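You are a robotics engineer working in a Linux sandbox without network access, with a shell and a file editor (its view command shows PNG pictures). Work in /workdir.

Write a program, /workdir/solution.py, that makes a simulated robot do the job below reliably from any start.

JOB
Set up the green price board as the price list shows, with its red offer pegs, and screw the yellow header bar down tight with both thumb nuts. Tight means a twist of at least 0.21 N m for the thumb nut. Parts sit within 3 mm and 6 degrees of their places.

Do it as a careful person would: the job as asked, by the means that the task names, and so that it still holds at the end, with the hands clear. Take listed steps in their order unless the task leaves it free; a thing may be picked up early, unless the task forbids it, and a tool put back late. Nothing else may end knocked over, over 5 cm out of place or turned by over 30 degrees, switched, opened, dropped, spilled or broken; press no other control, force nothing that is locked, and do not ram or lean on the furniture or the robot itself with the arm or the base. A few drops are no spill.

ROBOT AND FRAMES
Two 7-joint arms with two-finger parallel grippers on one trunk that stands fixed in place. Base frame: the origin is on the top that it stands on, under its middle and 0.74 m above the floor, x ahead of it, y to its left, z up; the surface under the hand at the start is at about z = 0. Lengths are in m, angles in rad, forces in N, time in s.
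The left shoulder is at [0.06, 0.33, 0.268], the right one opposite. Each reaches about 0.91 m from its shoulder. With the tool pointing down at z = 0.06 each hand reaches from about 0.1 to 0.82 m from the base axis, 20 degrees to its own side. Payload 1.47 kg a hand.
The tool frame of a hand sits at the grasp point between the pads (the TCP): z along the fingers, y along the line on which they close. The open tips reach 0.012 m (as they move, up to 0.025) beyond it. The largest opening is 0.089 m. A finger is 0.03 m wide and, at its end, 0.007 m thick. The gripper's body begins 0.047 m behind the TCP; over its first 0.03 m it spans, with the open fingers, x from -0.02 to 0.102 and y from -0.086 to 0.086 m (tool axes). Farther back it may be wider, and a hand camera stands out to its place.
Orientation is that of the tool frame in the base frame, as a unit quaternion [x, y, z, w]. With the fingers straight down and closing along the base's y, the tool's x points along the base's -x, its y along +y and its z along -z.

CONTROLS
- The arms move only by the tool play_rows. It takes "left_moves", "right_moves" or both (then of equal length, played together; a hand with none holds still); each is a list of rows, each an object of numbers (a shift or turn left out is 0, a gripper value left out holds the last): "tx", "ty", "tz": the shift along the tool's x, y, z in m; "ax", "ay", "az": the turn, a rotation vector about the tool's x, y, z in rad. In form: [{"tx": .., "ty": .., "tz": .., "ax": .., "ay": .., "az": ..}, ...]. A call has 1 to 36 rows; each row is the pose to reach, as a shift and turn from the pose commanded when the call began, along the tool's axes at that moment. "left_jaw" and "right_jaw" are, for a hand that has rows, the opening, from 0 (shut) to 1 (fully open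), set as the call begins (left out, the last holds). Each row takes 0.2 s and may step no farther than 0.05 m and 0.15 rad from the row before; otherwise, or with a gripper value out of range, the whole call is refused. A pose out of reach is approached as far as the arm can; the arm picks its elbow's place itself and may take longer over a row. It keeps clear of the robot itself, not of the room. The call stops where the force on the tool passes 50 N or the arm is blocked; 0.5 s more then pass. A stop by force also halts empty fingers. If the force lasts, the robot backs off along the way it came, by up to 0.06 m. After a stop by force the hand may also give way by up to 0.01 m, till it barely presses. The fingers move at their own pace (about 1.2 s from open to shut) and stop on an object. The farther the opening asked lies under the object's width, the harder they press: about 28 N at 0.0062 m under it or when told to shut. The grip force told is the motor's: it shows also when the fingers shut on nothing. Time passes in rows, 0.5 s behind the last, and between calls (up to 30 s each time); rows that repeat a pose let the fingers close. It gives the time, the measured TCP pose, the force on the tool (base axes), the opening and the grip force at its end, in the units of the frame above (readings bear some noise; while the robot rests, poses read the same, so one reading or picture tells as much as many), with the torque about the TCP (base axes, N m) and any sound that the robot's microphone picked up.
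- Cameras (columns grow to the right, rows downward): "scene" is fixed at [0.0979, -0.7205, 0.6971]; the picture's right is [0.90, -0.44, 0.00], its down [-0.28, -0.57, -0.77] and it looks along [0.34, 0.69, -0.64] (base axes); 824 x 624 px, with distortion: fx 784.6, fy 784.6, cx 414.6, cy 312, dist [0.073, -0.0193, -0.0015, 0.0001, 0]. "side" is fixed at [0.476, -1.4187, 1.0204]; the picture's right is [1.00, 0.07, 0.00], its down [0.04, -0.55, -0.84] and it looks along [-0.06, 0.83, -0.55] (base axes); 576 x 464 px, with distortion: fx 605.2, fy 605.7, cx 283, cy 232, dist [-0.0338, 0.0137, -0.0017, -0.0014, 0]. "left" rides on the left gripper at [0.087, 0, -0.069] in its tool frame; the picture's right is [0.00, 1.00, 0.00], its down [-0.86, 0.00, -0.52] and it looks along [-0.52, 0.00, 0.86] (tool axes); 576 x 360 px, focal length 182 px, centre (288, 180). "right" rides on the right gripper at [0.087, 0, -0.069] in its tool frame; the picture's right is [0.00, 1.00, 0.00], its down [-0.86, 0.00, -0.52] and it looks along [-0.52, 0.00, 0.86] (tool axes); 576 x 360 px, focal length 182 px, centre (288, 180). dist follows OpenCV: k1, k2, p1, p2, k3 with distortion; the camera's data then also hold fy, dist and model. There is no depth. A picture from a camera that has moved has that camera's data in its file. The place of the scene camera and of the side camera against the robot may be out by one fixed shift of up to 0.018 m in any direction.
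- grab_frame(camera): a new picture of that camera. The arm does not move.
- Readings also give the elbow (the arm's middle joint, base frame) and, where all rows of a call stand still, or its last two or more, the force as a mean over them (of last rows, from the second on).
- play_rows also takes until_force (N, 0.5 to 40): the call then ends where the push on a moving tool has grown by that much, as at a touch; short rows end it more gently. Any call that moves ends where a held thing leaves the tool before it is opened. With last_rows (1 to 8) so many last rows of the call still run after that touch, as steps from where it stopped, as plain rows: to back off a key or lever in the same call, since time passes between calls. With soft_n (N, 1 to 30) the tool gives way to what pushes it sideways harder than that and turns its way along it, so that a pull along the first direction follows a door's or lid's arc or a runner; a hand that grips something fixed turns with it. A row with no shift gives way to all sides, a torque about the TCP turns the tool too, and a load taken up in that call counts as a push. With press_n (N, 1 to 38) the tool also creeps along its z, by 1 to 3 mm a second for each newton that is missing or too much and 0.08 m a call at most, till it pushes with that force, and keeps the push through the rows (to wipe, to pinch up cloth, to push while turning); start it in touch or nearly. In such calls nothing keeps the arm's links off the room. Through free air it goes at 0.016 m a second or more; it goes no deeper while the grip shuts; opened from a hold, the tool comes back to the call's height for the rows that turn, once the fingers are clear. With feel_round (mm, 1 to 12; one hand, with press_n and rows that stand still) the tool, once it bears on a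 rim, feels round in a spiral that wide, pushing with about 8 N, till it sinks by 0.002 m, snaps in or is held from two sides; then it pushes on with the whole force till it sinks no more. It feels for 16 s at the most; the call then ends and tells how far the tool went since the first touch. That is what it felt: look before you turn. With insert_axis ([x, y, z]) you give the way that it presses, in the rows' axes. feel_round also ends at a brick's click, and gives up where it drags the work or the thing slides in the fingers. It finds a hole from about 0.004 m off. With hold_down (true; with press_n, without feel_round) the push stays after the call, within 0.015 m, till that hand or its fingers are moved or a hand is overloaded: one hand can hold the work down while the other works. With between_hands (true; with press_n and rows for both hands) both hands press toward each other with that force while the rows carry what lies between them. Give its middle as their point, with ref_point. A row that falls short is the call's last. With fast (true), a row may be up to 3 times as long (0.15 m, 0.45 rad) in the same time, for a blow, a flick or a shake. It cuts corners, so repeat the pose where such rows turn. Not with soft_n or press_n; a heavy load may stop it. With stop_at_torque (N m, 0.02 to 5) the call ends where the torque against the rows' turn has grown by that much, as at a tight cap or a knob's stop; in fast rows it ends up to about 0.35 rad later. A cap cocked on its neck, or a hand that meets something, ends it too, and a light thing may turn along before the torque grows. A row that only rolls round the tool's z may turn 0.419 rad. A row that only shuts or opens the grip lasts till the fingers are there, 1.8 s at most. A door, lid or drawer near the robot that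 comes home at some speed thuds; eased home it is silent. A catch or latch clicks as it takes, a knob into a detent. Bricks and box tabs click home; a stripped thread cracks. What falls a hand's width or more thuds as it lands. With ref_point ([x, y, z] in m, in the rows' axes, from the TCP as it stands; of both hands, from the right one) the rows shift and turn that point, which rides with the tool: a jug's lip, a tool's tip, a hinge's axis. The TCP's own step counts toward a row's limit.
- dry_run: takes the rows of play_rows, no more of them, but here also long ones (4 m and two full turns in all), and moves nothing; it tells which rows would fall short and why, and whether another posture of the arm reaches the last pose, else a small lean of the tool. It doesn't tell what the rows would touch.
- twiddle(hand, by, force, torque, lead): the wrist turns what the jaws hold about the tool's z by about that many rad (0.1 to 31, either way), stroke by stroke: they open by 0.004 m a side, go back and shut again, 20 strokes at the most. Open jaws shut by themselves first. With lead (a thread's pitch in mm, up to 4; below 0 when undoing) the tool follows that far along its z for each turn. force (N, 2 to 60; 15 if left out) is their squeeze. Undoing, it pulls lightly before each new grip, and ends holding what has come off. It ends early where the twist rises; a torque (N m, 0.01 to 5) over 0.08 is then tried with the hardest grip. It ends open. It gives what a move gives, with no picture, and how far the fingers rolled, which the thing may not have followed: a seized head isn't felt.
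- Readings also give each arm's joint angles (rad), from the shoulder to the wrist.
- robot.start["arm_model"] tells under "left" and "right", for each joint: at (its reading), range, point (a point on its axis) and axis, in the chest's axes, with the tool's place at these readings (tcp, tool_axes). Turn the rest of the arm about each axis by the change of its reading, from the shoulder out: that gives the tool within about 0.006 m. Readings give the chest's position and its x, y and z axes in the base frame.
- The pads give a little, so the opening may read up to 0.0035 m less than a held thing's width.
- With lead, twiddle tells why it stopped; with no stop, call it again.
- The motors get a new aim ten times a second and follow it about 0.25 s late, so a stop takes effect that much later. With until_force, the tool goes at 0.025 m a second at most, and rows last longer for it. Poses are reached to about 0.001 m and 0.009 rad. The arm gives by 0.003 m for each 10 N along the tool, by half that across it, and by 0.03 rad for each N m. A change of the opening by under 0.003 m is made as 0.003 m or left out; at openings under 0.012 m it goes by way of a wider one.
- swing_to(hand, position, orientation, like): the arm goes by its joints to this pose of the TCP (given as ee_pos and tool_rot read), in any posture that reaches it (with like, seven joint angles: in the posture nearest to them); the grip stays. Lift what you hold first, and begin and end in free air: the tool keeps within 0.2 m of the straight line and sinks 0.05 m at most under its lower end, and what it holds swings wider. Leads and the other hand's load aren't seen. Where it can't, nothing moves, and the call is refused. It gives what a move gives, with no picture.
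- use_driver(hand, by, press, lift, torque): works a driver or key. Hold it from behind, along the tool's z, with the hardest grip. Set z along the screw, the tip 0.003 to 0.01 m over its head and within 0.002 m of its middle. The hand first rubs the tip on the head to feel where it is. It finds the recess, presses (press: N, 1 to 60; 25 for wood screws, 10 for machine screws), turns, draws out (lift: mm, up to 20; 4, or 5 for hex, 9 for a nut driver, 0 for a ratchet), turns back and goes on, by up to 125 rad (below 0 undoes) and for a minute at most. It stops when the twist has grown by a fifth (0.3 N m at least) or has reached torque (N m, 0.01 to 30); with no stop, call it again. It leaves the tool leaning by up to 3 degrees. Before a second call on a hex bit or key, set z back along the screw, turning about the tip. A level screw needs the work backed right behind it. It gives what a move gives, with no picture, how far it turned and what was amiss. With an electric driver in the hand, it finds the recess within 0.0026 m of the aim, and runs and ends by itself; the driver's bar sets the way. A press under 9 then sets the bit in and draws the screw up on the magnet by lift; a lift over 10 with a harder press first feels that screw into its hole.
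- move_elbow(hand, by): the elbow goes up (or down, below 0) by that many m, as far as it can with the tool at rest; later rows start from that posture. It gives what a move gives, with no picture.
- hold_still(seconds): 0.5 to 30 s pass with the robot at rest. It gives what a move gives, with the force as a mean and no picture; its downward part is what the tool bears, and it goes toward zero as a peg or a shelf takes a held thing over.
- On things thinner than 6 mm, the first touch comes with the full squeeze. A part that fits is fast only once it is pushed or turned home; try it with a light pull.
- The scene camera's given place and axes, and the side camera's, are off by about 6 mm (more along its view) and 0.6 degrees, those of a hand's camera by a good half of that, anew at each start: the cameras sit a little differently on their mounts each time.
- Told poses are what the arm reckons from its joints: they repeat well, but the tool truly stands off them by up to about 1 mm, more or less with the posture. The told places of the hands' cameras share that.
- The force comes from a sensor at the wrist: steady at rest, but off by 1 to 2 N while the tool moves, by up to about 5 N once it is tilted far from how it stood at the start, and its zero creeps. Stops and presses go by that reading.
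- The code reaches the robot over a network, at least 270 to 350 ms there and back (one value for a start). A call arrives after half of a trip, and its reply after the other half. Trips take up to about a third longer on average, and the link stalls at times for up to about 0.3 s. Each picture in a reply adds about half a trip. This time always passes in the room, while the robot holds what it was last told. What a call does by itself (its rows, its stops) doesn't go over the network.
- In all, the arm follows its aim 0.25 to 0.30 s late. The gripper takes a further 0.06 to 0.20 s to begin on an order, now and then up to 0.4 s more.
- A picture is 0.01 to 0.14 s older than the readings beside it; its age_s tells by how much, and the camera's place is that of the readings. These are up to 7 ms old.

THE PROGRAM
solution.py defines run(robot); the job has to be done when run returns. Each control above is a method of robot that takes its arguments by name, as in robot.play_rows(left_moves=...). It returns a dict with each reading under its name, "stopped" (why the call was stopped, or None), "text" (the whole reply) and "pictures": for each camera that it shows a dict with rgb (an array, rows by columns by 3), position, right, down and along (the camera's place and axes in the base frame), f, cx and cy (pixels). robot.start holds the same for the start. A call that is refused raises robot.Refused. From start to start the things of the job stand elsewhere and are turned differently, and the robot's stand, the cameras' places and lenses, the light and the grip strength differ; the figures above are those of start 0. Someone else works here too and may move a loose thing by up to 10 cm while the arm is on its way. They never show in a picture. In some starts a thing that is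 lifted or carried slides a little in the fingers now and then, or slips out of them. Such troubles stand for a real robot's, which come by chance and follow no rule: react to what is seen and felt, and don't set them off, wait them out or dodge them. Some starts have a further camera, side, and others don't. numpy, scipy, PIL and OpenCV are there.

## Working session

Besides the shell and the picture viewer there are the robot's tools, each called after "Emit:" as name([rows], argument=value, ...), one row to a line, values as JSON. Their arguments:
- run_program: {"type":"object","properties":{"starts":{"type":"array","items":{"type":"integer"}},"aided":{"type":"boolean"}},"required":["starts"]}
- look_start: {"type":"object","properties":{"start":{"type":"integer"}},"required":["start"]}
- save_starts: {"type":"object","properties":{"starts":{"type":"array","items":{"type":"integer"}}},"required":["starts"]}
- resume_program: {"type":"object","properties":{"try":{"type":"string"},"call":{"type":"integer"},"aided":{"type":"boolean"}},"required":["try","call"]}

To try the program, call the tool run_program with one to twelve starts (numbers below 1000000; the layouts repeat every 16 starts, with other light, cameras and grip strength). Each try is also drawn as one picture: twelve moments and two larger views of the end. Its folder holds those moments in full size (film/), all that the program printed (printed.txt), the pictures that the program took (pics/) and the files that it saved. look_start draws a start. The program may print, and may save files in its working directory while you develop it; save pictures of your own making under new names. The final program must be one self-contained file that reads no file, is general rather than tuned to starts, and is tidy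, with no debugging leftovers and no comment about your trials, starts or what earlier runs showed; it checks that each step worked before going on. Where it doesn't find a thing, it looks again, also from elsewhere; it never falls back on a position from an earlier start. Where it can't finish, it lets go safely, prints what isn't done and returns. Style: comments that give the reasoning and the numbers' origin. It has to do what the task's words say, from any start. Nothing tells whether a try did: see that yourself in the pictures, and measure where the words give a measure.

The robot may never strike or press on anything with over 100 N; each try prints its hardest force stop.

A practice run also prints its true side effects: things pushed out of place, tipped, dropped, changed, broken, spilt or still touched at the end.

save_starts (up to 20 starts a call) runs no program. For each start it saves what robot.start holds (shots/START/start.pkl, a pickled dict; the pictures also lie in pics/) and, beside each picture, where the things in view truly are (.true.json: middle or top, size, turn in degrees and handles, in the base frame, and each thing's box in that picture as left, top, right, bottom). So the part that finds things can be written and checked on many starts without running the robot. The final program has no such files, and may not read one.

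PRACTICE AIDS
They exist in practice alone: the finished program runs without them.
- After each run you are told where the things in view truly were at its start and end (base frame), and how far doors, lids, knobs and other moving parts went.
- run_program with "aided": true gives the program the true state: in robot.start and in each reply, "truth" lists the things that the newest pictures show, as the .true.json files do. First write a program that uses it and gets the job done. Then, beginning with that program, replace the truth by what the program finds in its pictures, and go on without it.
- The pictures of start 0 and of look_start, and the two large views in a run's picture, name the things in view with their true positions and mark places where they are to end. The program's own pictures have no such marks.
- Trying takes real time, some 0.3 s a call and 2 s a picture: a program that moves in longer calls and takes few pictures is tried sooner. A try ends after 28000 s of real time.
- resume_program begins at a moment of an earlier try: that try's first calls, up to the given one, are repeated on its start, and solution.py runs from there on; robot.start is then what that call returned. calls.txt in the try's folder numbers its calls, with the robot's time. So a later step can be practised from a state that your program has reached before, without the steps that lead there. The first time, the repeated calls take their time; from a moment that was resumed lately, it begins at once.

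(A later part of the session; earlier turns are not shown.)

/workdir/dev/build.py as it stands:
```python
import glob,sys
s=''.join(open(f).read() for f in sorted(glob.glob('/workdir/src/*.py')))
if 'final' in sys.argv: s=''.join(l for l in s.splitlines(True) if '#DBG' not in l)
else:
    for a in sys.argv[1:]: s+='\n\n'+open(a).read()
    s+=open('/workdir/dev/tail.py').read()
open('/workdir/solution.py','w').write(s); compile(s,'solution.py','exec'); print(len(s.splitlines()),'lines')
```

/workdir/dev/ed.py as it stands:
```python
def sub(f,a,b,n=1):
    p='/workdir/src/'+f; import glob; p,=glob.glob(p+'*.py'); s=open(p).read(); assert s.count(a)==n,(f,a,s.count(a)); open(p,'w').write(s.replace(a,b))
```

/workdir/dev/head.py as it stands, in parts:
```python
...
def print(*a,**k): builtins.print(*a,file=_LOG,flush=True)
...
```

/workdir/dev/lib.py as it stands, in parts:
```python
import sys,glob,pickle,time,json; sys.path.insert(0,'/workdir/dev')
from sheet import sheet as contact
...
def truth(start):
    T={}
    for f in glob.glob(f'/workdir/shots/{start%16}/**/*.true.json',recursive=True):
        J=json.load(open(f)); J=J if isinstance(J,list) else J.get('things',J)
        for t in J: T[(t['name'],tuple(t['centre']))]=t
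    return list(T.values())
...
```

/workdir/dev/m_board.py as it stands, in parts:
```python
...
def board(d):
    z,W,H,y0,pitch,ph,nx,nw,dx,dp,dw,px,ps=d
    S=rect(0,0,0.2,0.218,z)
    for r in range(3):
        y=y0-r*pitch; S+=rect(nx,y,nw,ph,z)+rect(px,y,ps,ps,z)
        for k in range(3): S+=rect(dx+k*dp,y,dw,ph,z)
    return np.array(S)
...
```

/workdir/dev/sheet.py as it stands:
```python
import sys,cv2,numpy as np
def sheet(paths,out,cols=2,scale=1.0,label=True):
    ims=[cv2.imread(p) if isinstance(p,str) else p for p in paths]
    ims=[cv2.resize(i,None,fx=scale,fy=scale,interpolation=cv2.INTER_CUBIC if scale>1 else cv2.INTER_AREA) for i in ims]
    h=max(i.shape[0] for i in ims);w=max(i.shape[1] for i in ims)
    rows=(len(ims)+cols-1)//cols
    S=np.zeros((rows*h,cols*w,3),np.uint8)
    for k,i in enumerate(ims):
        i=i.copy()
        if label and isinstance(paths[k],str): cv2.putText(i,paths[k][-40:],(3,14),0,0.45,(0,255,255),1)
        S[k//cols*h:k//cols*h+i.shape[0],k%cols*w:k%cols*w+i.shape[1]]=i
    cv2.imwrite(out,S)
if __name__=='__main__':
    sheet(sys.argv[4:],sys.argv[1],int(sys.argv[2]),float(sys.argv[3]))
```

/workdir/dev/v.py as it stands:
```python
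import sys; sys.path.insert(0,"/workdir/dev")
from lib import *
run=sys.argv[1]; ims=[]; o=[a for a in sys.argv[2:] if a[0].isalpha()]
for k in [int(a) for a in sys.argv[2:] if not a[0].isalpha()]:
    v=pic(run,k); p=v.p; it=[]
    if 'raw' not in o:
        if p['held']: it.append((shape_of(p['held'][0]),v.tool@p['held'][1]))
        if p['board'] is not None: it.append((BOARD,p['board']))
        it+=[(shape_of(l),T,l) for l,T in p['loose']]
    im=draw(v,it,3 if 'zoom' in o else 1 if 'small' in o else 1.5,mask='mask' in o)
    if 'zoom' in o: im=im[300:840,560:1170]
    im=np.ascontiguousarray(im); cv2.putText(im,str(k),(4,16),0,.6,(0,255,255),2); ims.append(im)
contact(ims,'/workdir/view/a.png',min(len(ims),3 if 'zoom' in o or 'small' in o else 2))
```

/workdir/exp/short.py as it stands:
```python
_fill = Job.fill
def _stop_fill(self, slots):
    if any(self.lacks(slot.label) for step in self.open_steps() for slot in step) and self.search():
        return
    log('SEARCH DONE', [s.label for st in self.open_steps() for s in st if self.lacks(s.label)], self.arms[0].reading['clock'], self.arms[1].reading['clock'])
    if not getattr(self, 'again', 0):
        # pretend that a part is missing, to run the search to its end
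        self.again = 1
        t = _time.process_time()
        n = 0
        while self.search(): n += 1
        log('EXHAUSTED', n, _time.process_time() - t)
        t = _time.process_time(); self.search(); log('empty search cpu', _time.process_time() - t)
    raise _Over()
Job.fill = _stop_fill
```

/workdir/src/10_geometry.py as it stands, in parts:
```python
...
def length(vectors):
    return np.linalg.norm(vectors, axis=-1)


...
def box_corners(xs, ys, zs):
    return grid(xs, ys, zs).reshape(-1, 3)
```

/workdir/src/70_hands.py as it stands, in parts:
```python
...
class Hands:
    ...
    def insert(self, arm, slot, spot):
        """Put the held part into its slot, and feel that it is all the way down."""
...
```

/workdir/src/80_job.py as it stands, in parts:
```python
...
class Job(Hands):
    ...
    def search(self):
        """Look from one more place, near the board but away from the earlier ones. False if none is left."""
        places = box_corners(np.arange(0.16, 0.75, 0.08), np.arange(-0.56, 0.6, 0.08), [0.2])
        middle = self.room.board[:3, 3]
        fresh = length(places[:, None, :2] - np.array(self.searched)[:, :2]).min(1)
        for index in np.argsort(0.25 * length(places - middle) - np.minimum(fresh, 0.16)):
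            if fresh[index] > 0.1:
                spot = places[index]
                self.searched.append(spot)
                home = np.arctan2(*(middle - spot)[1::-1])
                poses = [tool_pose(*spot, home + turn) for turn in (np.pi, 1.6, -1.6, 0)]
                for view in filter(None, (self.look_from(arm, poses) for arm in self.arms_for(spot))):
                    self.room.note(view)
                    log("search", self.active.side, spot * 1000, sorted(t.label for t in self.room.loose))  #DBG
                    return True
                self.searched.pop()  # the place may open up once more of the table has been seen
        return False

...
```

View /workdir/runs/039_start74/film.png

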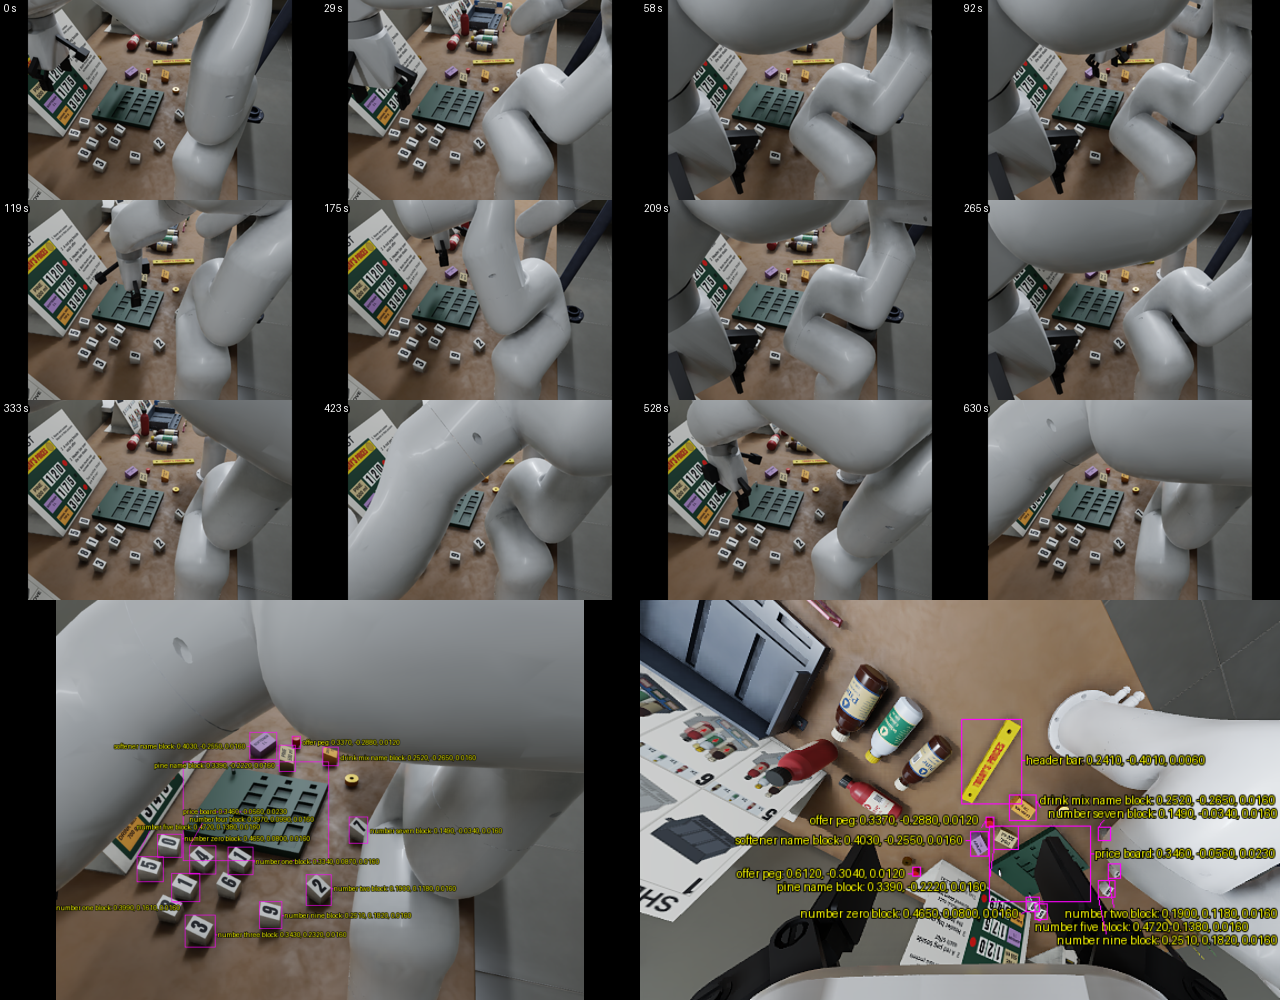

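```bash
cd /workdir; python dev/v.py 039_start74 raw small 18 23 25 26 29 30 32 33 37; grep -n -i "stop\|blocked" runs/039_start74/calls.txt | cut -c1-200 | head; sed -n '100,104p' runs/039_start74/calls.txt | cut -c1-250
```

```text
100 221.1 s grab_frame
101 224.4 s dry_run
102 229.0 s play_rows
103 230.3 s move_elbow
104 231.6 s play_rows
```

View /workdir/view/a.png

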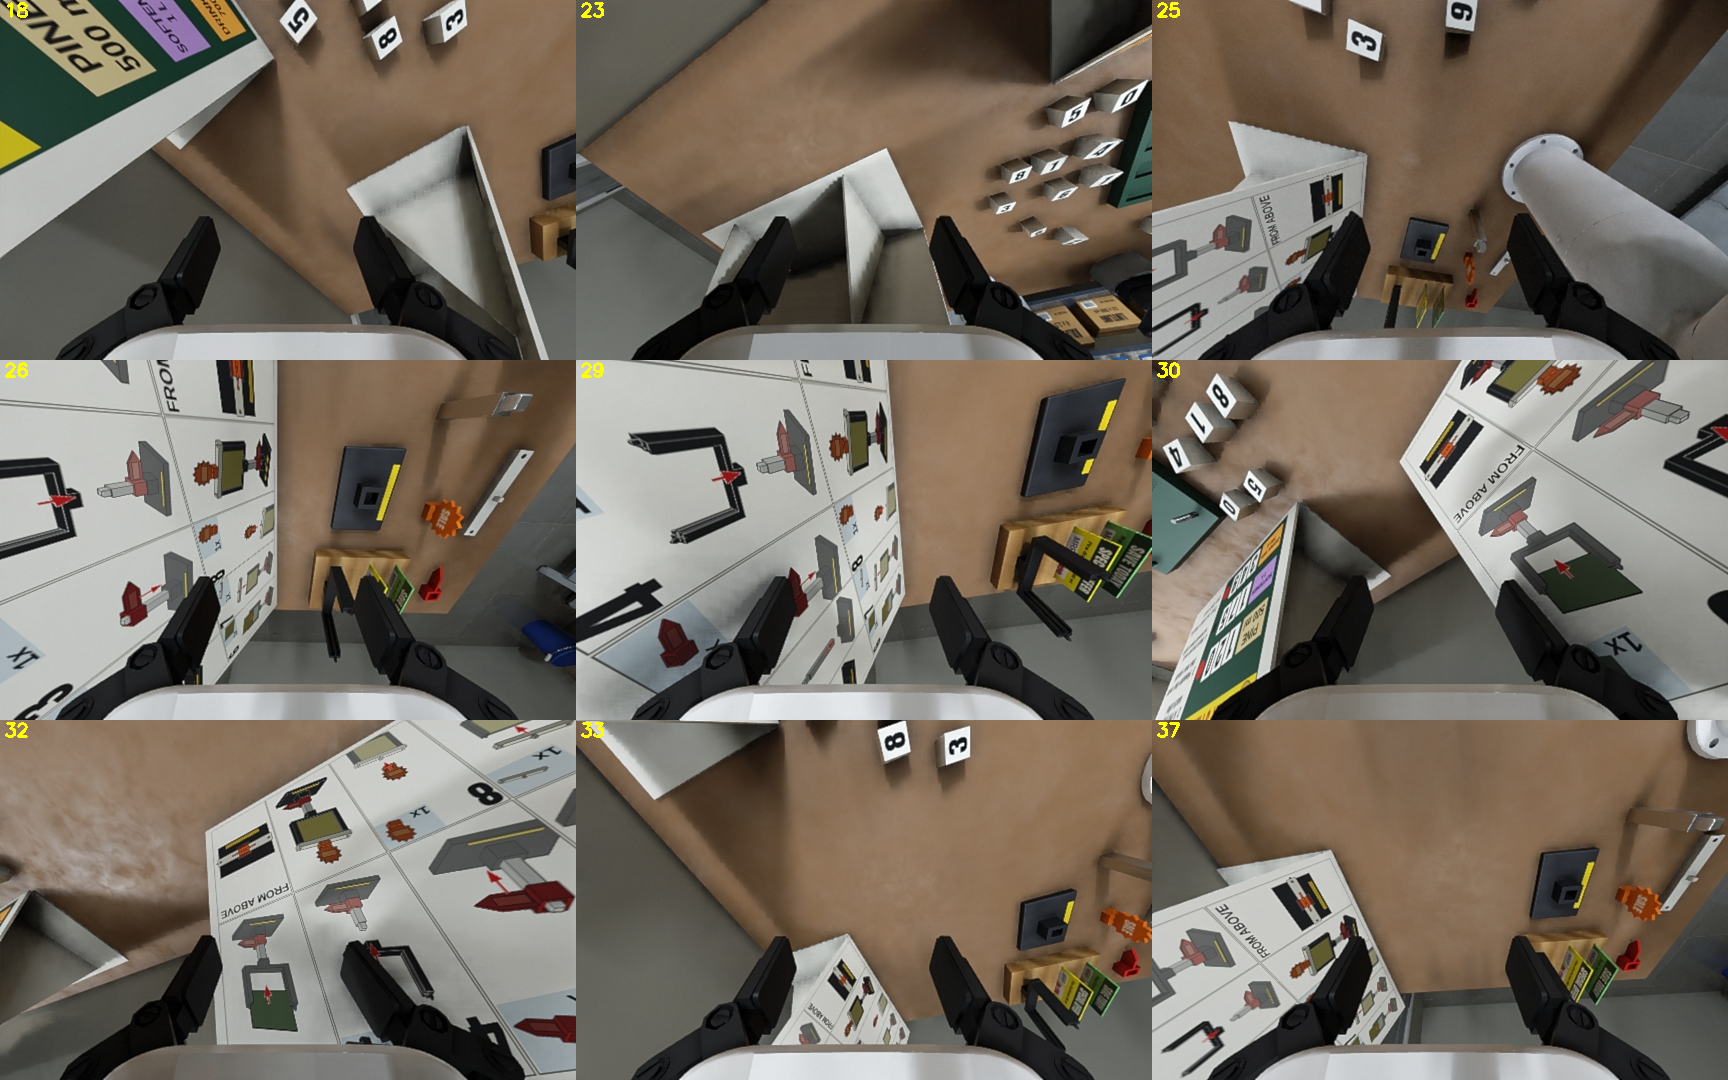

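```bash
cd /workdir; python - <<'E'
import sys; sys.path.insert(0,'/workdir/dev')
from ed import sub
sub('80','''        places = box_corners(np.arange(0.16, 0.75, 0.08), np.arange(-0.56, 0.6, 0.08), [0.2])
        middle = self.room.board[:3, 3]
''','''        # From this far out the camera still reads what lies 0.5 m from the board. Beyond, the
        # table's other things begin, and the map cannot be trusted under those that overhang.
        middle, offsets = self.room.board[:3, 3], box_corners(*[np.arange(-4, 5) * 0.075] * 2, [0.2])
        places = middle + offsets[length(offsets[:, :2]) < 0.32]
''')
from lib import *
import pickle
for s in range(16):
    T=truth(s)
    b=[t for t in T if 'board' in t['name']]
    if not b: print(s,'none'); continue
    c=np.array(b[0]['centre']); d=sorted((np.hypot(*(np.array(t['centre'])-c)[:2]),t['name'],t['centre'][:2]) for t in T)
    print(s,c[:2],len(T),'%.2f'%d[-1][0],d[-1][1:], '%.2f'%d[-2][0],d[-2][1:])
E
python dev/build.py exp/short.py
```

```text
0 [0.39 0.03] 16 0.39 ('offer peg', [0.666, -0.252]) 0.32 ('number three block', [0.327, 0.339])
1 [0.35 0.19] 16 0.38 ('header bar', [0.529, -0.145]) 0.30 ('number two block', [0.19, 0.441])
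2 [0.4  0.01] 16 0.36 ('header bar', [0.616, -0.277]) 0.35 ('number three block', [0.336, 0.355])
3 [0.26 0.01] 16 0.31 ('header bar', [0.484, -0.199]) 0.29 ('number three block', [0.46, 0.217])
4 [ 0.31 -0.  ] 16 0.35 ('number two block', [0.204, 0.331]) 0.30 ('number three block', [0.3, 0.302])
5 [0.4  0.01] 16 0.38 ('offer peg', [0.217, -0.335]) 0.36 ('number two block', [0.25, 0.336])
6 [0.39 0.04] 16 0.35 ('header bar', [0.537, -0.279]) 0.33 ('offer peg', [0.255, -0.262])
7 [ 0.4  -0.09] 16 0.37 ('number two block', [0.146, 0.184]) 0.34 ('header bar', [0.536, -0.402])
8 [0.29 0.02] 16 0.33 ('number two block', [0.314, 0.354]) 0.30 ('header bar', [0.432, -0.242])
9 [0.29 0.13] 16 0.33 ('number five block', [0.489, 0.386]) 0.31 ('offer peg', [0.377, -0.167])
10 [ 0.35 -0.06] 16 0.36 ('offer peg', [0.612, -0.304]) 0.36 ('header bar', [0.241, -0.401])
11 [0.31 0.12] 16 0.38 ('header bar', [0.549, -0.181]) 0.37 ('offer peg', [0.11, -0.189])
12 [0.35 0.02] 16 0.40 ('header bar', [0.6, -0.295]) 0.34 ('offer peg', [0.177, -0.267])
13 [0.35 0.17] 16 0.34 ('offer peg', [0.086, -0.042]) 0.28 ('number three block', [0.274, 0.446])
14 [ 0.39 -0.01] 16 0.38 ('number two block', [0.255, 0.347]) 0.35 ('number three block', [0.331, 0.338])
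15 [0.38 0.03] 16 0.38 ('offer peg', [0.559, -0.307]) 0.31 ('number three block', [0.343, 0.336])
2309 lines
```

Emit:
run_program(starts=[71,74,65,77,73,66])

```text
start 71: the program ran to its end; ended at 275 s after 111 calls; force stops 0; side effects: none; picture: runs/040_start71/film.png
truly, at the start (base frame, m): price board middle [0.398, -0.087, 0.023], turned -85.0 degrees; pine name block middle [0.325, -0.254, 0.016], turned -82.0 degrees; number one block middle [0.418, 0.136, 0.016], turned -95.0 degrees; number two block middle [0.146, 0.184, 0.016], turned -87.0 degrees; number zero block middle [0.474, 0.091, 0.016], turned -88.0 degrees; offer peg middle [0.236, -0.138, 0.012], turned -38.0 degrees; softener name block middle [0.462, -0.251, 0.016], turned -97.0 degrees; number one block middle [0.318, 0.094, 0.016], turned -82.0 degrees; number seven block middle [0.221, 0.065, 0.016], turned -124.0 degrees; number five block middle [0.469, 0.138, 0.016], turned -95.0 degrees; drink mix name block middle [0.251, -0.265, 0.016], turned -58.0 degrees; number three block middle [0.314, 0.229, 0.016], turned -104.0 degrees; number four block middle [0.371, 0.065, 0.016], turned -101.0 degrees; number nine block middle [0.178, 0.121, 0.016], turned -56.0 degrees; offer peg middle [0.327, -0.325, 0.012], turned 61.0 degrees; header bar middle [0.536, -0.402, 0.006], turned 11.0 degrees
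truly, at the end (base frame, m): price board middle [0.398, -0.087, 0.023], turned -85.0 degrees; pine name block middle [0.325, -0.254, 0.016], turned -82.0 degrees; number one block middle [0.418, 0.136, 0.016], turned -95.0 degrees; number two block middle [0.146, 0.184, 0.016], turned -87.0 degrees; number zero block middle [0.474, 0.091, 0.016], turned -88.0 degrees; offer peg middle [0.236, -0.138, 0.012], turned -38.0 degrees; softener name block middle [0.462, -0.251, 0.016], turned -97.0 degrees; number one block middle [0.318, 0.094, 0.016], turned -82.0 degrees; number seven block middle [0.221, 0.065, 0.016], turned -124.0 degrees; number five block middle [0.469, 0.138, 0.016], turned -95.0 degrees; drink mix name block middle [0.251, -0.265, 0.016], turned -58.0 degrees; number three block middle [0.314, 0.229, 0.016], turned -104.0 degrees; number four block middle [0.371, 0.065, 0.016], turned -101.0 degrees; number nine block middle [0.178, 0.121, 0.016], turned -56.0 degrees; offer peg middle [0.327, -0.325, 0.012], turned 61.0 degrees; header bar middle [0.536, -0.402, 0.006], turned 11.0 degrees
OVER BUDGET

start 74: the program ran to its end; ended at 307 s after 136 calls; force stops 0; side effects: none; picture: runs/040_start74/film.png
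truly, at the start (base frame, m): price board middle [0.346, -0.056, 0.023], turned -93.0 degrees; pine name block middle [0.339, -0.222, 0.016], turned -77.0 degrees; number one block middle [0.399, 0.161, 0.016], turned -92.0 degrees; number two block middle [0.19, 0.118, 0.016], turned -116.0 degrees; number zero block middle [0.465, 0.08, 0.016], turned -77.0 degrees; offer peg middle [0.612, -0.304, 0.012], turned 4.0 degrees; softener name block middle [0.403, -0.255, 0.016], turned -112.0 degrees; number one block middle [0.334, 0.087, 0.016], turned -100.0 degrees; number seven block middle [0.149, -0.034, 0.016], turned -109.0 degrees; number five block middle [0.472, 0.138, 0.016], turned -80.0 degrees; drink mix name block middle [0.252, -0.265, 0.016], turned -83.0 degrees; number three block middle [0.343, 0.232, 0.016], turned -94.0 degrees; number four block middle [0.397, 0.099, 0.016], turned -106.0 degrees; number nine block middle [0.251, 0.182, 0.016], turned -79.0 degrees; offer peg middle [0.337, -0.288, 0.012], turned 169.0 degrees; header bar middle [0.241, -0.401, 0.006], turned -163.0 degrees
truly, at the end (base frame, m): price board middle [0.346, -0.056, 0.023], turned -93.0 degrees; pine name block middle [0.339, -0.222, 0.016], turned -77.0 degrees; number one block middle [0.399, 0.161, 0.016], turned -92.0 degrees; number two block middle [0.19, 0.118, 0.016], turned -116.0 degrees; number zero block middle [0.465, 0.08, 0.016], turned -77.0 degrees; offer peg middle [0.612, -0.304, 0.012], turned 4.0 degrees; softener name block middle [0.403, -0.255, 0.016], turned -112.0 degrees; number one block middle [0.334, 0.087, 0.016], turned -100.0 degrees; number seven block middle [0.149, -0.034, 0.016], turned -109.0 degrees; number five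 block middle [0.472, 0.138, 0.016], turned -80.0 degrees; drink mix name block middle [0.252, -0.265, 0.016], turned -83.0 degrees; number three block middle [0.343, 0.232, 0.016], turned -94.0 degrees; number four block middle [0.397, 0.099, 0.016], turned -106.0 degrees; number nine block middle [0.251, 0.182, 0.016], turned -79.0 degrees; offer peg middle [0.337, -0.288, 0.012], turned 169.0 degrees; header bar middle [0.241, -0.401, 0.006], turned -163.0 degrees
OVER BUDGET

start 65: the program ran to its end; ended at 221 s after 101 calls; force stops 0; side effects: none; picture: runs/040_start65/film.png
truly, at the start (base frame, m): price board middle [0.348, 0.187, 0.023], turned -90.0 degrees; pine name block middle [0.333, -0.008, 0.016], turned -98.0 degrees; number one block middle [0.386, 0.398, 0.016], turned -74.0 degrees; number two block middle [0.191, 0.441, 0.016], turned -57.0 degrees; number zero block middle [0.476, 0.347, 0.016], turned -95.0 degrees; offer peg middle [0.272, -0.064, 0.012], turned 0.0 degrees; softener name block middle [0.467, 0.009, 0.016], turned -68.0 degrees; number one block middle [0.353, 0.329, 0.016], turned -68.0 degrees; number seven block middle [0.152, 0.216, 0.016], turned -74.0 degrees; number five block middle [0.48, 0.444, 0.016], turned -65.0 degrees; drink mix name block middle [0.187, 0.077, 0.016], turned -65.0 degrees; number three block middle [0.344, 0.483, 0.016], turned -88.0 degrees; number four block middle [0.416, 0.331, 0.016], turned -89.0 degrees; number nine block middle [0.175, 0.386, 0.016], turned -79.0 degrees; offer peg middle [0.165, 0.166, 0.012], turned 112.0 degrees; header bar middle [0.529, -0.145, 0.006], turned -20.0 degrees
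truly, at the end (base frame, m): price board middle [0.348, 0.187, 0.023], turned -90.0 degrees; pine name block middle [0.333, -0.008, 0.016], turned -98.0 degrees; number one block middle [0.386, 0.398, 0.016], turned -74.0 degrees; number two block middle [0.191, 0.441, 0.016], turned -57.0 degrees; number zero block middle [0.476, 0.347, 0.016], turned -95.0 degrees; offer peg middle [0.272, -0.064, 0.012], turned 0.0 degrees; softener name block middle [0.467, 0.009, 0.016], turned -68.0 degrees; number one block middle [0.353, 0.329, 0.016], turned -68.0 degrees; number seven block middle [0.152, 0.216, 0.016], turned -74.0 degrees; number five block middle [0.48, 0.444, 0.016], turned -65.0 degrees; drink mix name block middle [0.187, 0.077, 0.016], turned -65.0 degrees; number three block middle [0.344, 0.483, 0.016], turned -88.0 degrees; number four block middle [0.416, 0.331, 0.016], turned -89.0 degrees; number nine block middle [0.175, 0.386, 0.016], turned -79.0 degrees; offer peg middle [0.165, 0.166, 0.012], turned 112.0 degrees; header bar middle [0.529, -0.145, 0.006], turned -20.0 degrees
OVER BUDGET

start 77: the program ran to its end; ended at 245 s after 110 calls; force stops 0; side effects: none; picture: runs/040_start77/film.png
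truly, at the start (base frame, m): price board middle [0.351, 0.173, 0.023], turned -6.0 degrees; pine name block middle [0.335, 0.008, 0.016], turned -69.0 degrees; number one block middle [0.394, 0.401, 0.016], turned -80.0 degrees; number two block middle [0.167, 0.332, 0.016], turned -103.0 degrees; number zero block middle [0.475, 0.341, 0.016], turned -92.0 degrees; offer peg middle [0.287, -0.101, 0.012], turned -9.0 degrees; softener name block middle [0.421, -0.02, 0.016], turned -102.0 degrees; number one block middle [0.348, 0.325, 0.016], turned -73.0 degrees; number seven block middle [0.283, 0.332, 0.016], turned -83.0 degrees; number five block middle [0.456, 0.426, 0.016], turned -94.0 degrees; drink mix name block middle [0.181, 0.067, 0.016], turned -63.0 degrees; number three block middle [0.274, 0.446, 0.016], turned -122.0 degrees; number four block middle [0.409, 0.324, 0.016], turned -80.0 degrees; number nine block middle [0.241, 0.378, 0.016], turned -87.0 degrees; offer peg middle [0.086, -0.042, 0.012], turned -27.0 degrees; header bar middle [0.486, -0.065, 0.006], turned -90.0 degrees
truly, at the end (base frame, m): price board middle [0.351, 0.173, 0.023], turned -6.0 degrees; pine name block middle [0.335, 0.008, 0.016], turned -69.0 degrees; number one block middle [0.394, 0.401, 0.016], turned -80.0 degrees; number two block middle [0.167, 0.332, 0.016], turned -103.0 degrees; number zero block middle [0.475, 0.341, 0.016], turned -92.0 degrees; offer peg middle [0.287, -0.101, 0.012], turned -9.0 degrees; softener name block middle [0.421, -0.02, 0.016], turned -102.0 degrees; number one block middle [0.348, 0.325, 0.016], turned -73.0 degrees; number seven block middle [0.283, 0.332, 0.016], turned -83.0 degrees; number five block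 middle [0.456, 0.426, 0.016], turned -94.0 degrees; drink mix name block middle [0.181, 0.067, 0.016], turned -63.0 degrees; number three block middle [0.274, 0.446, 0.016], turned -122.0 degrees; number four block middle [0.409, 0.324, 0.016], turned -80.0 degrees; number nine block middle [0.241, 0.378, 0.016], turned -87.0 degrees; offer peg middle [0.086, -0.042, 0.012], turned -27.0 degrees; header bar middle [0.486, -0.065, 0.006], turned -90.0 degrees
OVER BUDGET

start 73: the program ran to its end; ended at 263 s after 118 calls; force stops 0; side effects: none; picture: runs/040_start73/film.png
truly, at the start (base frame, m): price board middle [0.286, 0.13, 0.023], turned -79.0 degrees; pine name block middle [0.323, -0.064, 0.016], turned -80.0 degrees; number one block middle [0.482, 0.22, 0.016], turned -95.0 degrees; number two block middle [0.194, 0.417, 0.016], turned -104.0 degrees; number zero block middle [0.48, 0.292, 0.016], turned -85.0 degrees; offer peg middle [0.377, -0.167, 0.012], turned -85.0 degrees; softener name block middle [0.379, -0.062, 0.016], turned -84.0 degrees; number one block middle [0.321, 0.278, 0.016], turned -85.0 degrees; number seven block middle [0.255, 0.289, 0.016], turned -124.0 degrees; number five block middle [0.489, 0.386, 0.016], turned -54.0 degrees; drink mix name block middle [0.218, -0.047, 0.016], turned -89.0 degrees; number three block middle [0.349, 0.426, 0.016], turned -88.0 degrees; number four block middle [0.411, 0.304, 0.016], turned -83.0 degrees; number nine block middle [0.17, 0.284, 0.016], turned -111.0 degrees; offer peg middle [0.453, 0.125, 0.012], turned -65.0 degrees; header bar middle [0.501, 0.068, 0.006], turned 91.0 degrees
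truly, at the end (base frame, m): price board middle [0.286, 0.13, 0.023], turned -79.0 degrees; pine name block middle [0.323, -0.064, 0.016], turned -80.0 degrees; number one block middle [0.482, 0.22, 0.016], turned -95.0 degrees; number two block middle [0.194, 0.417, 0.016], turned -104.0 degrees; number zero block middle [0.48, 0.292, 0.016], turned -85.0 degrees; offer peg middle [0.377, -0.167, 0.012], turned -85.0 degrees; softener name block middle [0.379, -0.062, 0.016], turned -84.0 degrees; number one block middle [0.321, 0.278, 0.016], turned -85.0 degrees; number seven block middle [0.255, 0.289, 0.016], turned -124.0 degrees; number five block middle [0.489, 0.386, 0.016], turned -54.0 degrees; drink mix name block middle [0.218, -0.047, 0.016], turned -89.0 degrees; number three block middle [0.349, 0.426, 0.016], turned -88.0 degrees; number four block middle [0.411, 0.304, 0.016], turned -83.0 degrees; number nine block middle [0.17, 0.284, 0.016], turned -111.0 degrees; offer peg middle [0.453, 0.125, 0.012], turned -65.0 degrees; header bar middle [0.501, 0.068, 0.006], turned 91.0 degrees
OVER BUDGET

start 66: the program ran to its end; ended at 281 s after 116 calls; force stops 0; side effects: none; picture: runs/040_start66/film.png
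truly, at the start (base frame, m): price board middle [0.402, 0.013, 0.023], turned -171.0 degrees; pine name block middle [0.328, -0.175, 0.016], turned -87.0 degrees; number one block middle [0.424, 0.258, 0.016], turned -72.0 degrees; number two block middle [0.162, 0.218, 0.016], turned -99.0 degrees; number zero block middle [0.454, 0.172, 0.016], turned -99.0 degrees; offer peg middle [0.241, -0.005, 0.012], turned 75.0 degrees; softener name block middle [0.42, -0.168, 0.016], turned -126.0 degrees; number one block middle [0.251, 0.114, 0.016], turned -81.0 degrees; number seven block middle [0.221, 0.055, 0.016], turned -119.0 degrees; number five block middle [0.501, 0.237, 0.016], turned -97.0 degrees; drink mix name block middle [0.2, -0.072, 0.016], turned -51.0 degrees; number three block middle [0.335, 0.356, 0.016], turned -78.0 degrees; number four block middle [0.326, 0.178, 0.016], turned -96.0 degrees; number nine block middle [0.281, 0.239, 0.016], turned -114.0 degrees; offer peg middle [0.303, -0.261, 0.012], turned -156.0 degrees; header bar middle [0.616, -0.277, 0.006], turned -8.0 degrees
truly, at the end (base frame, m): price board middle [0.402, 0.013, 0.023], turned -171.0 degrees; pine name block middle [0.328, -0.175, 0.016], turned -87.0 degrees; number one block middle [0.424, 0.258, 0.016], turned -72.0 degrees; number two block middle [0.162, 0.218, 0.016], turned -99.0 degrees; number zero block middle [0.454, 0.172, 0.016], turned -99.0 degrees; offer peg middle [0.241, -0.005, 0.012], turned 75.0 degrees; softener name block middle [0.42, -0.168, 0.016], turned -126.0 degrees; number one block middle [0.251, 0.114, 0.016], turned -81.0 degrees; number seven block middle [0.221, 0.055, 0.016], turned -119.0 degrees; number five block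 middle [0.501, 0.237, 0.016], turned -97.0 degrees; drink mix name block middle [0.2, -0.072, 0.016], turned -51.0 degrees; number three block middle [0.335, 0.356, 0.016], turned -78.0 degrees; number four block middle [0.326, 0.178, 0.016], turned -96.0 degrees; number nine block middle [0.281, 0.239, 0.016], turned -114.0 degrees; offer peg middle [0.303, -0.261, 0.012], turned -156.0 degrees; header bar middle [0.616, -0.277, 0.006], turned -8.0 degrees
OVER BUDGET
```

```bash
cd /workdir; for s in 71 74 65 77 73 66; do echo == $s; cut -c1-110 runs/040_start$s/log.txt | sed "s/\['0'.*//" | grep -v calibrate ; done
```

```text
== 71
list p120ps175d349p [529.0, -79.3, 1.1, -89.7] 
#12search right [ 173.1 -237.6  200. ] 
SEARCH DONE [] 179.2 188.7
#13search left [173.1 137.4 200. ] 
#14search left [ 98.1 -87.6 200. ] 
#15search right [473.1 137.4 200. ] 
#16search right [173.1 -12.6 200. ] 
#17search right [ 248.1 -312.6  200. ] 
#18search right [ 473.1 -387.6  200. ] 
EXHAUSTED 6 23.867000340000004
empty search cpu 1.1170581079999948
OVER BUDGET
real 309 cpu 71
== 74
list p120ps175d349p [517.6, -63.2, 0.9, -87.8] 
SEARCH DONE [] 161.3 110.6
#16search right [ 496.6 -280.4  200. ] 
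#17search right [ 196.6 -280.4  200. ] 
#18search left [121.6 169.6 200. ] 
#19search right [ 121.6 -130.4  200. ] 
#20search right [271.6 244.6 200. ] 
#21search left [421.6 244.6 200. ] 
EXHAUSTED 6 20.65896164600001
empty search cpu 0.6007572660000022
OVER BUDGET
real 339 cpu 74
== 65
list p120ps175d349p [525.2, 205.5, 1.1, -88.6] 
#16search left [198.2 412.4 200. ] 
SEARCH DONE [] 170.8 104.6
#17search left [198.2 -37.6 200. ] 
#18search left [423.2 487.4 200. ] 
#19search left [123.2 187.4 200. ] 
#20search left [273.2 487.4 200. ] 
EXHAUSTED 4 15.677230000000002
empty search cpu 1.8684585820000024
OVER BUDGET
real 294 cpu 72
== 77
list p120ps175s349p [527.3, 162.5, 0.9, -89.5] 
#16search left [201.2 -51.7 200. ] 
#17search left [201.2 398.3 200. ] 
#18search left [426.2 473.3 200. ] 
#19search right [126.2  98.3 200. ] 
#20search left [276.2 473.3 200. ] 
SEARCH DONE ['softener', 'softener', 'nut', 'nut'] 244.8 234.2
EXHAUSTED 0 1.4409197340000048
empty search cpu 1.614923718
OVER BUDGET
real 302 cpu 76
== 73
#0#1#2#3#4#5#6  crowded 1 4
#12  crowded 1 4
list p120ps175d349p [530.3, 119.7, 0.5, -89.9] 
SEARCH DONE [] 159.8 115.1
#18search left [136.2 -95.6 200. ] 
#19search left [211.2 429.4 200. ] 
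#20search left [436.2 279.4 200. ] 
#21search left [436.2 -20.6 200. ] 
#22search left [ 211.2 -170.6  200. ] 
EXHAUSTED 5 17.415189068999993
empty search cpu 0.9282901069999951
OVER BUDGET
real 329 cpu 79
== 66
list p120ps175d349p [529.1, 19.9, 1.4, -89.9] 
#14search left [ 176.4 -137.1  200. ] 
#15search left [176.4 237.9 200. ] 
#16search left [176.4  87.9 200. ] 
#17search right [ 476.4 -287.1  200. ] 
#18search left [ 476.4 -137.1  200. ] 
#19search left [476.4 312.9 200. ] 
#20search left [ 251.4 -212.1  200. ] 
SEARCH DONE ['drink mix'] 280.3 239.4
EXHAUSTED 0 1.623965885000004
empty search cpu 1.5269138250000083
OVER BUDGET
real 321 cpu 80
```

```bash
cd /workdir; cat runs/040_start77/log.txt | cut -c1-250; cat runs/040_start66/log.txt | cut -c1-250; cat src/35_prints.py | cut -c1-160; sed -n 1,60p src/40_find.py; python dev/v.py 040_start77 small 0 1 2 3 4 5 6 7 8 9 10 11
```

```text
#0#1#2#3#4#5#6#7#8#9#10calibrate right 5 [351.8, 173.2, 0.0, -5.9] 0.92 [-3.2 -3.7 -5.5] [ 7.8 -4.2 -0.5]
#11#12#13#14#15calibrate left 5 [351.2, 173.3, 0.0, -6.0] 0.97 [-2.5  2.3 -0.4] [-3.9 -3.8 -0.6]
list p120ps175s349p [527.3, 162.5, 0.9, -89.5] ['0', '1', '1', '2', '3', '4', '5', '6', '7', '8', '9', 'bar', 'nut', 'peg', 'peg', 'pine', 'softener'] []
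#16search left [201.2 -51.7 200. ] ['0', '1', '1', '2', '3', '4', '5', '6', '7', '8', '9', 'bar', 'nut', 'peg', 'peg', 'pine', 'softener']
#17search left [201.2 398.3 200. ] ['0', '1', '1', '2', '3', '4', '5', '6', '7', '8', '9', 'bar', 'nut', 'peg', 'peg', 'pine', 'softener']
#18search left [426.2 473.3 200. ] ['0', '1', '1', '2', '3', '4', '5', '6', '7', '8', '9', 'bar', 'nut', 'peg', 'peg', 'pine', 'softener']
#19search right [126.2  98.3 200. ] ['0', '1', '1', '2', '3', '4', '5', '6', '7', '8', '9', 'bar', 'nut', 'peg', 'peg', 'pine', 'softener']
#20search left [276.2 473.3 200. ] ['0', '1', '1', '2', '3', '4', '5', '6', '7', '8', '9', 'bar', 'nut', 'peg', 'peg', 'pine', 'softener']
SEARCH DONE ['softener', 'softener', 'nut', 'nut'] 244.8 234.2
EXHAUSTED 0 1.4409197340000048
empty search cpu 1.614923718
OVER BUDGET
real 302 cpu 76
#0#1#2#3#4#5#6#7#8#9calibrate right 4 [402.0, 12.7, 0.0, -170.9] 0.96 [3.4 4.6 4.9] [ 5.1  3.9 -5.8]
#10#11#12#13calibrate left 4 [401.4, 12.9, 0.0, -171.1] 0.96 [ 0.3  0.3 -4. ] [-1.5 -6.2 -1.7]
list p120ps175d349p [529.1, 19.9, 1.4, -89.9] ['0', '1', '1', '2', '3', '4', '5', '6', '7', '8', '9', 'nut', 'nut', 'peg', 'peg', 'pine', 'softener'] []
#14search left [ 176.4 -137.1  200. ] ['0', '1', '1', '2', '3', '4', '5', '6', '7', '8', '9', 'nut', 'nut', 'peg', 'peg', 'pine', 'softener']
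#15search left [176.4 237.9 200. ] ['0', '1', '1', '2', '3', '4', '5', '6', '7', '8', '9', 'nut', 'nut', 'peg', 'peg', 'pine', 'softener']
#16search left [176.4  87.9 200. ] ['0', '1', '1', '2', '3', '4', '5', '6', '7', '8', '9', 'nut', 'nut', 'peg', 'peg', 'pine', 'softener']
#17search right [ 476.4 -287.1  200. ] ['0', '1', '1', '2', '3', '4', '5', '6', '7', '8', '9', 'bar', 'nut', 'nut', 'peg', 'peg', 'pine', 'softener']
#18search left [ 476.4 -137.1  200. ] ['0', '1', '1', '2', '3', '4', '5', '6', '7', '8', '9', 'bar', 'nut', 'nut', 'peg', 'peg', 'pine', 'softener']
#19search left [476.4 312.9 200. ] ['0', '1', '1', '2', '3', '4', '5', '6', '7', '8', '9', 'bar', 'nut', 'nut', 'peg', 'peg', 'pine', 'softener']
#20search left [ 251.4 -212.1  200. ] ['0', '1', '1', '2', '3', '4', '5', '6', '7', '8', '9', 'bar', 'nut', 'nut', 'peg', 'peg', 'pine', 'softener']
SEARCH DONE ['drink mix'] 280.3 239.4
EXHAUSTED 0 1.623965885000004
empty search cpu 1.5269138250000083
OVER BUDGET
real 321 cpu 80


# --------------------------------------------------------------------------------------
# Telling the parts apart. The prints were traced from close pictures, 1.25 mm to a character.
# --------------------------------------------------------------------------------------

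PRINTS = {
    tuple("01234"): """
|            |            |            |            |            |
|   .+++.    |      ++.   |   ..++..   |   ..++..   |    ++++++  |
|  +######.  |     +##+   |  .######.  |  ++####+.  |    +#####  |
| .#######+  |   .+###+   | .+#######. | .#######+  |   .######  |
| +###++###. |  .#####+   | .###++###+ | +###++###. |   +######  |
| +##+  ###+ |  .#+###+   | +##+  +##+ | +##.  +##. |   +#++###  |
| ###+  +##+ |  .. ###+   | +##+  +##+ | .++.  +##. |   ##+.###  |
| ###+  +##+ |     ###+   | +##+  +##+ |      .+##. |  .##..###  |
| ###+  +##+ |     ###+   | .++.  +##+ |     .+##+. |  +## .###  |
| ###.  +##+ |     ###+   |      .###. |     +###.  |  +#+ .###  |
| ###.  +##+ |     ###+   |      +##+  |     +###.  | .##+ .###  |
| ###.  +##+ |     ###+   |     .###.  |     .+##+  | .##. .###  |
| ###.  +##+ |     ###+   |    .+##+   |      .+##. | +##  .###  |
| +##+  +##+ |     ###+   |    +##+    | ...   +##. | +#+  .###  |
| +##+  +##+ |     ###+   |   +###.    | +#+.  +##. |.###..+###+ |
| +##+  +##+ |     ###+   |  .###.     |.+##.  +##. |.########## |
| +##+  ###+ |     ###+   |  +##+      | +##. .+##. |.########## |
| +###++###. |     ###+   | .###++..+. | +##+++###. |.++++++###+ |
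| .#######+  |     ###+   | +########+ | .#######+  |      .###  |
|  +#####+.  |     ###+   | +########+ |  +#####+.  |      .###  |
|   ..++.    |     ++++   | .++++++++. |   ..++.    |      .+++  |
|            |            |            |            |            |""",
    tuple("56789"): """
|            |            |            |            |            |
| .++++++++. |   ......   | .......... |   ..++..   |    ....    |
| +########. |  .#####+.  | +########+ |  .+####+.  |  .+####+.  |
| +########. |  +######+. | +########+ |  +######+  |  +######+. |
| +##+.....  | .##+..+##. | .+++++###+ | .###++###. | .###++###. |
| .##+       | +##+  +##. |      .###. | .##+  +##. | .##+  +##+ |
| .##+       | +##.  .... |      +##+  | .##+  +##. | +##+  .##+ |
| .###+##+.  | +##+       |     .###+  | .##+..+##. | +##+  .##+ |
| .#######+  | +##+       |     +###.  | .+##++##+. | +##+  +##+ |
| .###++###. | +##+++++.  |     +##+   |  .######.  | +##+  +##+ |
| .##+  +##+ | +#######+. |    .###.   |  .######.  | .###++###+ |
|  ..   +##+ | +###++###. |    +##+    |  +##++##+  | .+#######+ |
|       +##+ | +##+  +##+ |   .+##+    | .##+..+##. |  .+++++##+ |
| ...   +##+ | +##+  +##+ |   .###.    | .##+  +##. |       +##+ |
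| +##.  +##+ | +##.  +##+ |   +###     | .##+  +##. |       +##+ |
| +##.  +##+ | +##.  +##+ |   +##+     | .##+  +##. | ....  .##+ |
| +##+  +##+ | +##+  +##. |  .###.     | .##+..+##. | .##+  +##+ |
| +###++###. | .###++###. |  .###.     | .###++###. | .##+..+##. |
| .#######+  | .+######+  |  +###.     |  +######+  | .+######+  |
|  +#####+.  |  .+####+.  |  +###      |  .+####+.  |  .+#####.  |
|   ..++.    |    ....    |  ++++      |    .++.    |   ......   |
|            |            |            |            |            |""",
    ("pine", "softener", "drink mix"): """
|     ..+..  .. ..   .  ....+.     |                                      |                                        |
|     +#++## +# +#.  #. #+++..     |                                      |                                        |
|     ++  .# +# +##  #. #.         |                                      |  .    .                                |
|     ++  +# +# ++++ #. #+...      | ...  .+.  ..............    ... .... | +#+#..#++# # #+ +.#..#.  .#. #+.+ #..+ |
|     +####. +# +. # #. #++++      |+#+#.+#+#++#+++###+##+++#+.++##+.+#+#.| +. .#.+  #.# ##.+.++#.   .#+ #+.+ .#+  |
|     ++     +# +. ++#. #.         |+#+..#. +#+#.  .#. #+..+##.++#...+..++| ++  #.###. # +.++.+##.   .+++++.+  #+  |
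|     +#     +# ++  ##. #+....     | .+#+#. .#+##+ .#. #++.++++#+#++.+### | ++ ++.+ +. # # +#.+..#   ..+#.+.# +++. |
|     .+     .+ ..  .+. .++++.     |++.#.#+.#+++   .#  #+..++.##+#...+..+.| +##+ .+  + + +  +.+. .+  ...+ ..+..  + |
|                                  | ++.  ++. ..    .  ++++.. ...+++..  ..|                                        |
|                                  |                                      |                                        |
|                                  |                                      |                                        |
|                               .. |               +.   ..                |           ++#.+##.++#.                 |
| +###+ .###  +##+              +. |              .#+   #.                |             + # ++# .+  .#+#           |
| #.    #. #. #. #.    . .. ..  +. |               ++   +.                |            +. # ++# .+  +. #           |
| #++.  #  ++.#  ++    #++#++#. +. |               ++   +.                |            #  #.++#.+.  +..#           |
| ++.#+ #  ++.#  ++    #  #. ++ ++ |              .##.  ##++              |           .+  .#+ .#+    ++#           |
|    .# #  ++.#  +.    #  #. ++ +. |                      .               |                         .+++           |
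| +. +# #. #. #. #.    #  #. ++ ++ |                                      |                          ..            |
| +###. .##+  +##+     #  #. ++ ++ |                                      |                                        |
|                                  |                                      |                                        |""",
    ("bar",): """
|                                                                                          |
| .+++++  .+++  .+++..   +.+.  +. .++.++  .++.      ..+..  ..+... ...  ...    ....   ...   |
| +#####.+####+ .#####. .####..##..#+.#+ .####.     +####. +####+ .#+ .+##+. .###+  +###+  |
| +####+.##++##..#++##+ .####. +#..#+ ++ +#++#+     ++++#+ .+++++..#+ ++++#+ .++++ .+++++. |
|   +#.  ##..##..#+ +#+ .#++#. +#++#. ++ +#. ##.    ++..++..#. +#..#+ ++  ++ .+.   .+. ++. |
|  .##+  ##..##..#+ +#+ .#++#+ .##++. ++ +#+        +#. ++..#. +#..#. ++. ++ ++.   .++.    |
|   ##+ .##..##..#+ +#+ +#++#+ .+##+     .##+       +#..#+..+++++ .#. ++. .. .++..  +#+    |
|   ##+ .##..##..#+ +#+ +#+.#+  +##+      +##+      +#++#+ +++++. .#. ++.    .++#+  .+#+.  |
|   ##+ .##..##..#+ +#+ +#..#+  +##.       .##+     +#+##. +#+.++ .#. ++.    .++++   .+++  |
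|  .##+ .##..##..#+ +#+ +#..#+  +##.     .. +##.    +#.    +#. ++ .#. ++. ++ .+.    . .++. |
|  .##+  ##..##..## +#+ +#++##. .##.     ##. ##.    +#.    +#+ ++ .#..++. ++ .+.   .#. ++. |
|  .##+  ##..##..#+ +#+.+#####. .##      +#. ##.    +#.    +#+ ++ .#..++. ++ .+.   .+. .+. |
|  .##+  ###### .#####+.##..##. .##      +#++#+     +#.    +#+ ++ .#+ ++++++ .++++..+++++. |
|  .##+  .####+ .#####..##  +#. .##.     .####+     +#.    +#+ +#..#+ .+##+. .#+++. ++##+  |
|   .+.   ....  .....  ...  ...  ..        ...      ..     ... ..  ..   ..   .....    .    |
|                                                                                          |"""}

PRINT_CELL = 1.25 * MM


class Lettering:
    """The prints that one shape can bear, on the face whose pose in the shape's frame is given."""

    def __init__(self, face, columns, rows, labels, least, stray=4):
        self.face, self.window, self.labels, self.least = face, (rows, columns), list(labels) * 2, least
        self.stray = stray  # by how many cells the darkest spot may lie off the print's middle
        inks = {}
        for names, text in PRINTS.items():
            lines = [row.split("|")[1:-1] for row in text.strip().split("\n")]
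            for name, art in zip(names, zip(*lines)):
                inks[name] = np.float32([[" .+#".index(mark) for mark in row] for row in art])
        papers = []
        # Each print is kept sharp and blurred; else a far 9 or 0 would look most like an 8.
        for blur, label in itertools.product((0.8, 1.6), labels):
            margins = [((size - part) // 2,) * 2 for size, part in zip(self.window, inks[label].shape)]
            papers.append(-cv2.GaussianBlur(np.pad(inks[label], margins), (0, 0), blur))
        papers = np.reshape(papers, (len(papers), -1))
        self.papers = unit(papers - papers.mean(1, keepdims=True))

    def compare(self, view, mask, face, slack=1, scale=1.0):
        """The best matching print within slack cells of a face: correlation, label and shift."""
        rows, columns = (np.arange(size + 2 * slack) - (size - 1) / 2 - slack for size in self.window)
        cell = PRINT_CELL * scale
        uv = view.project(place(face, grid(-rows, columns, [0.0])[:, :, 0][..., [1, 0, 2]] * cell))
        patch, seen = pixels(view.smooth(cell, face[:3, 3]), uv), pixels(mask, uv, 0) > 0
        if seen[slack:-slack, slack:-slack].mean() < 0.7 or unit(view.eye - face[:3, 3]) @ face[:3, 2] < 0.3:
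            return 0.0, None, np.zeros(3)
        patch = (patch - np.median(patch[seen])) * seen
        windows = np.lib.stride_tricks.sliding_window_view(patch, self.window).reshape(-1, self.papers.shape[1])
        spreads = np.einsum("ij,ij->i", windows, windows) - windows.sum(1) ** 2 / windows.shape[1]
        scores = windows @ self.papers.T / np.sqrt(np.maximum(spreads, 1))[:, None]
        best, label = np.unravel_index(scores.argmax(), scores.shape)
        down, right = np.array(divmod(best, 2 * slack + 1)) - slack
        return scores.max(), self.labels[label], np.array([right, -down, 0]) * cell


# The fraction is the least correlation that counts: between those of true and of chance matches.
LETTERING = {NUMBER: Lettering(SLOPE, 18, 24, "0123456789", 0.88),
             NAME: Lettering(SLOPE, 42, 24, ("pine", "softener", "drink mix"), 0.78, stray=13),
             BAR: Lettering(frame((0, 0, 12 * MM)), 96, 20, ["bar"], 0.78)}


def freedom_of(shape):
    """How an upright part may move in a fit: a round one has no heading."""
    return ON_TABLE if shape in LETTERING else ON_TABLE[:5] + FIXED[5:]


def guess_block(view, mask, shape, point):
    """Turn a block about a spot of print until its face matches: correlation and pose."""
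    lettering, pose = LETTERING[shape], flat(*point[:2])
    for yaws, slack in ((np.radians(np.arange(0, 360, 15)), lettering.stray), (np.radians([-8, -4, 0, 4, 8]), 1)):
        candidates = [pose @ flat(0, 0, 0, yaw) for yaw in yaws]
        matches = [lettering.compare(view, mask, each @ SLOPE, slack) for each in candidates]
        best = np.argmax([match[0] for match in matches])
        score, _, shift = matches[best]
        pose = candidates[best] @ frame(shift)
```

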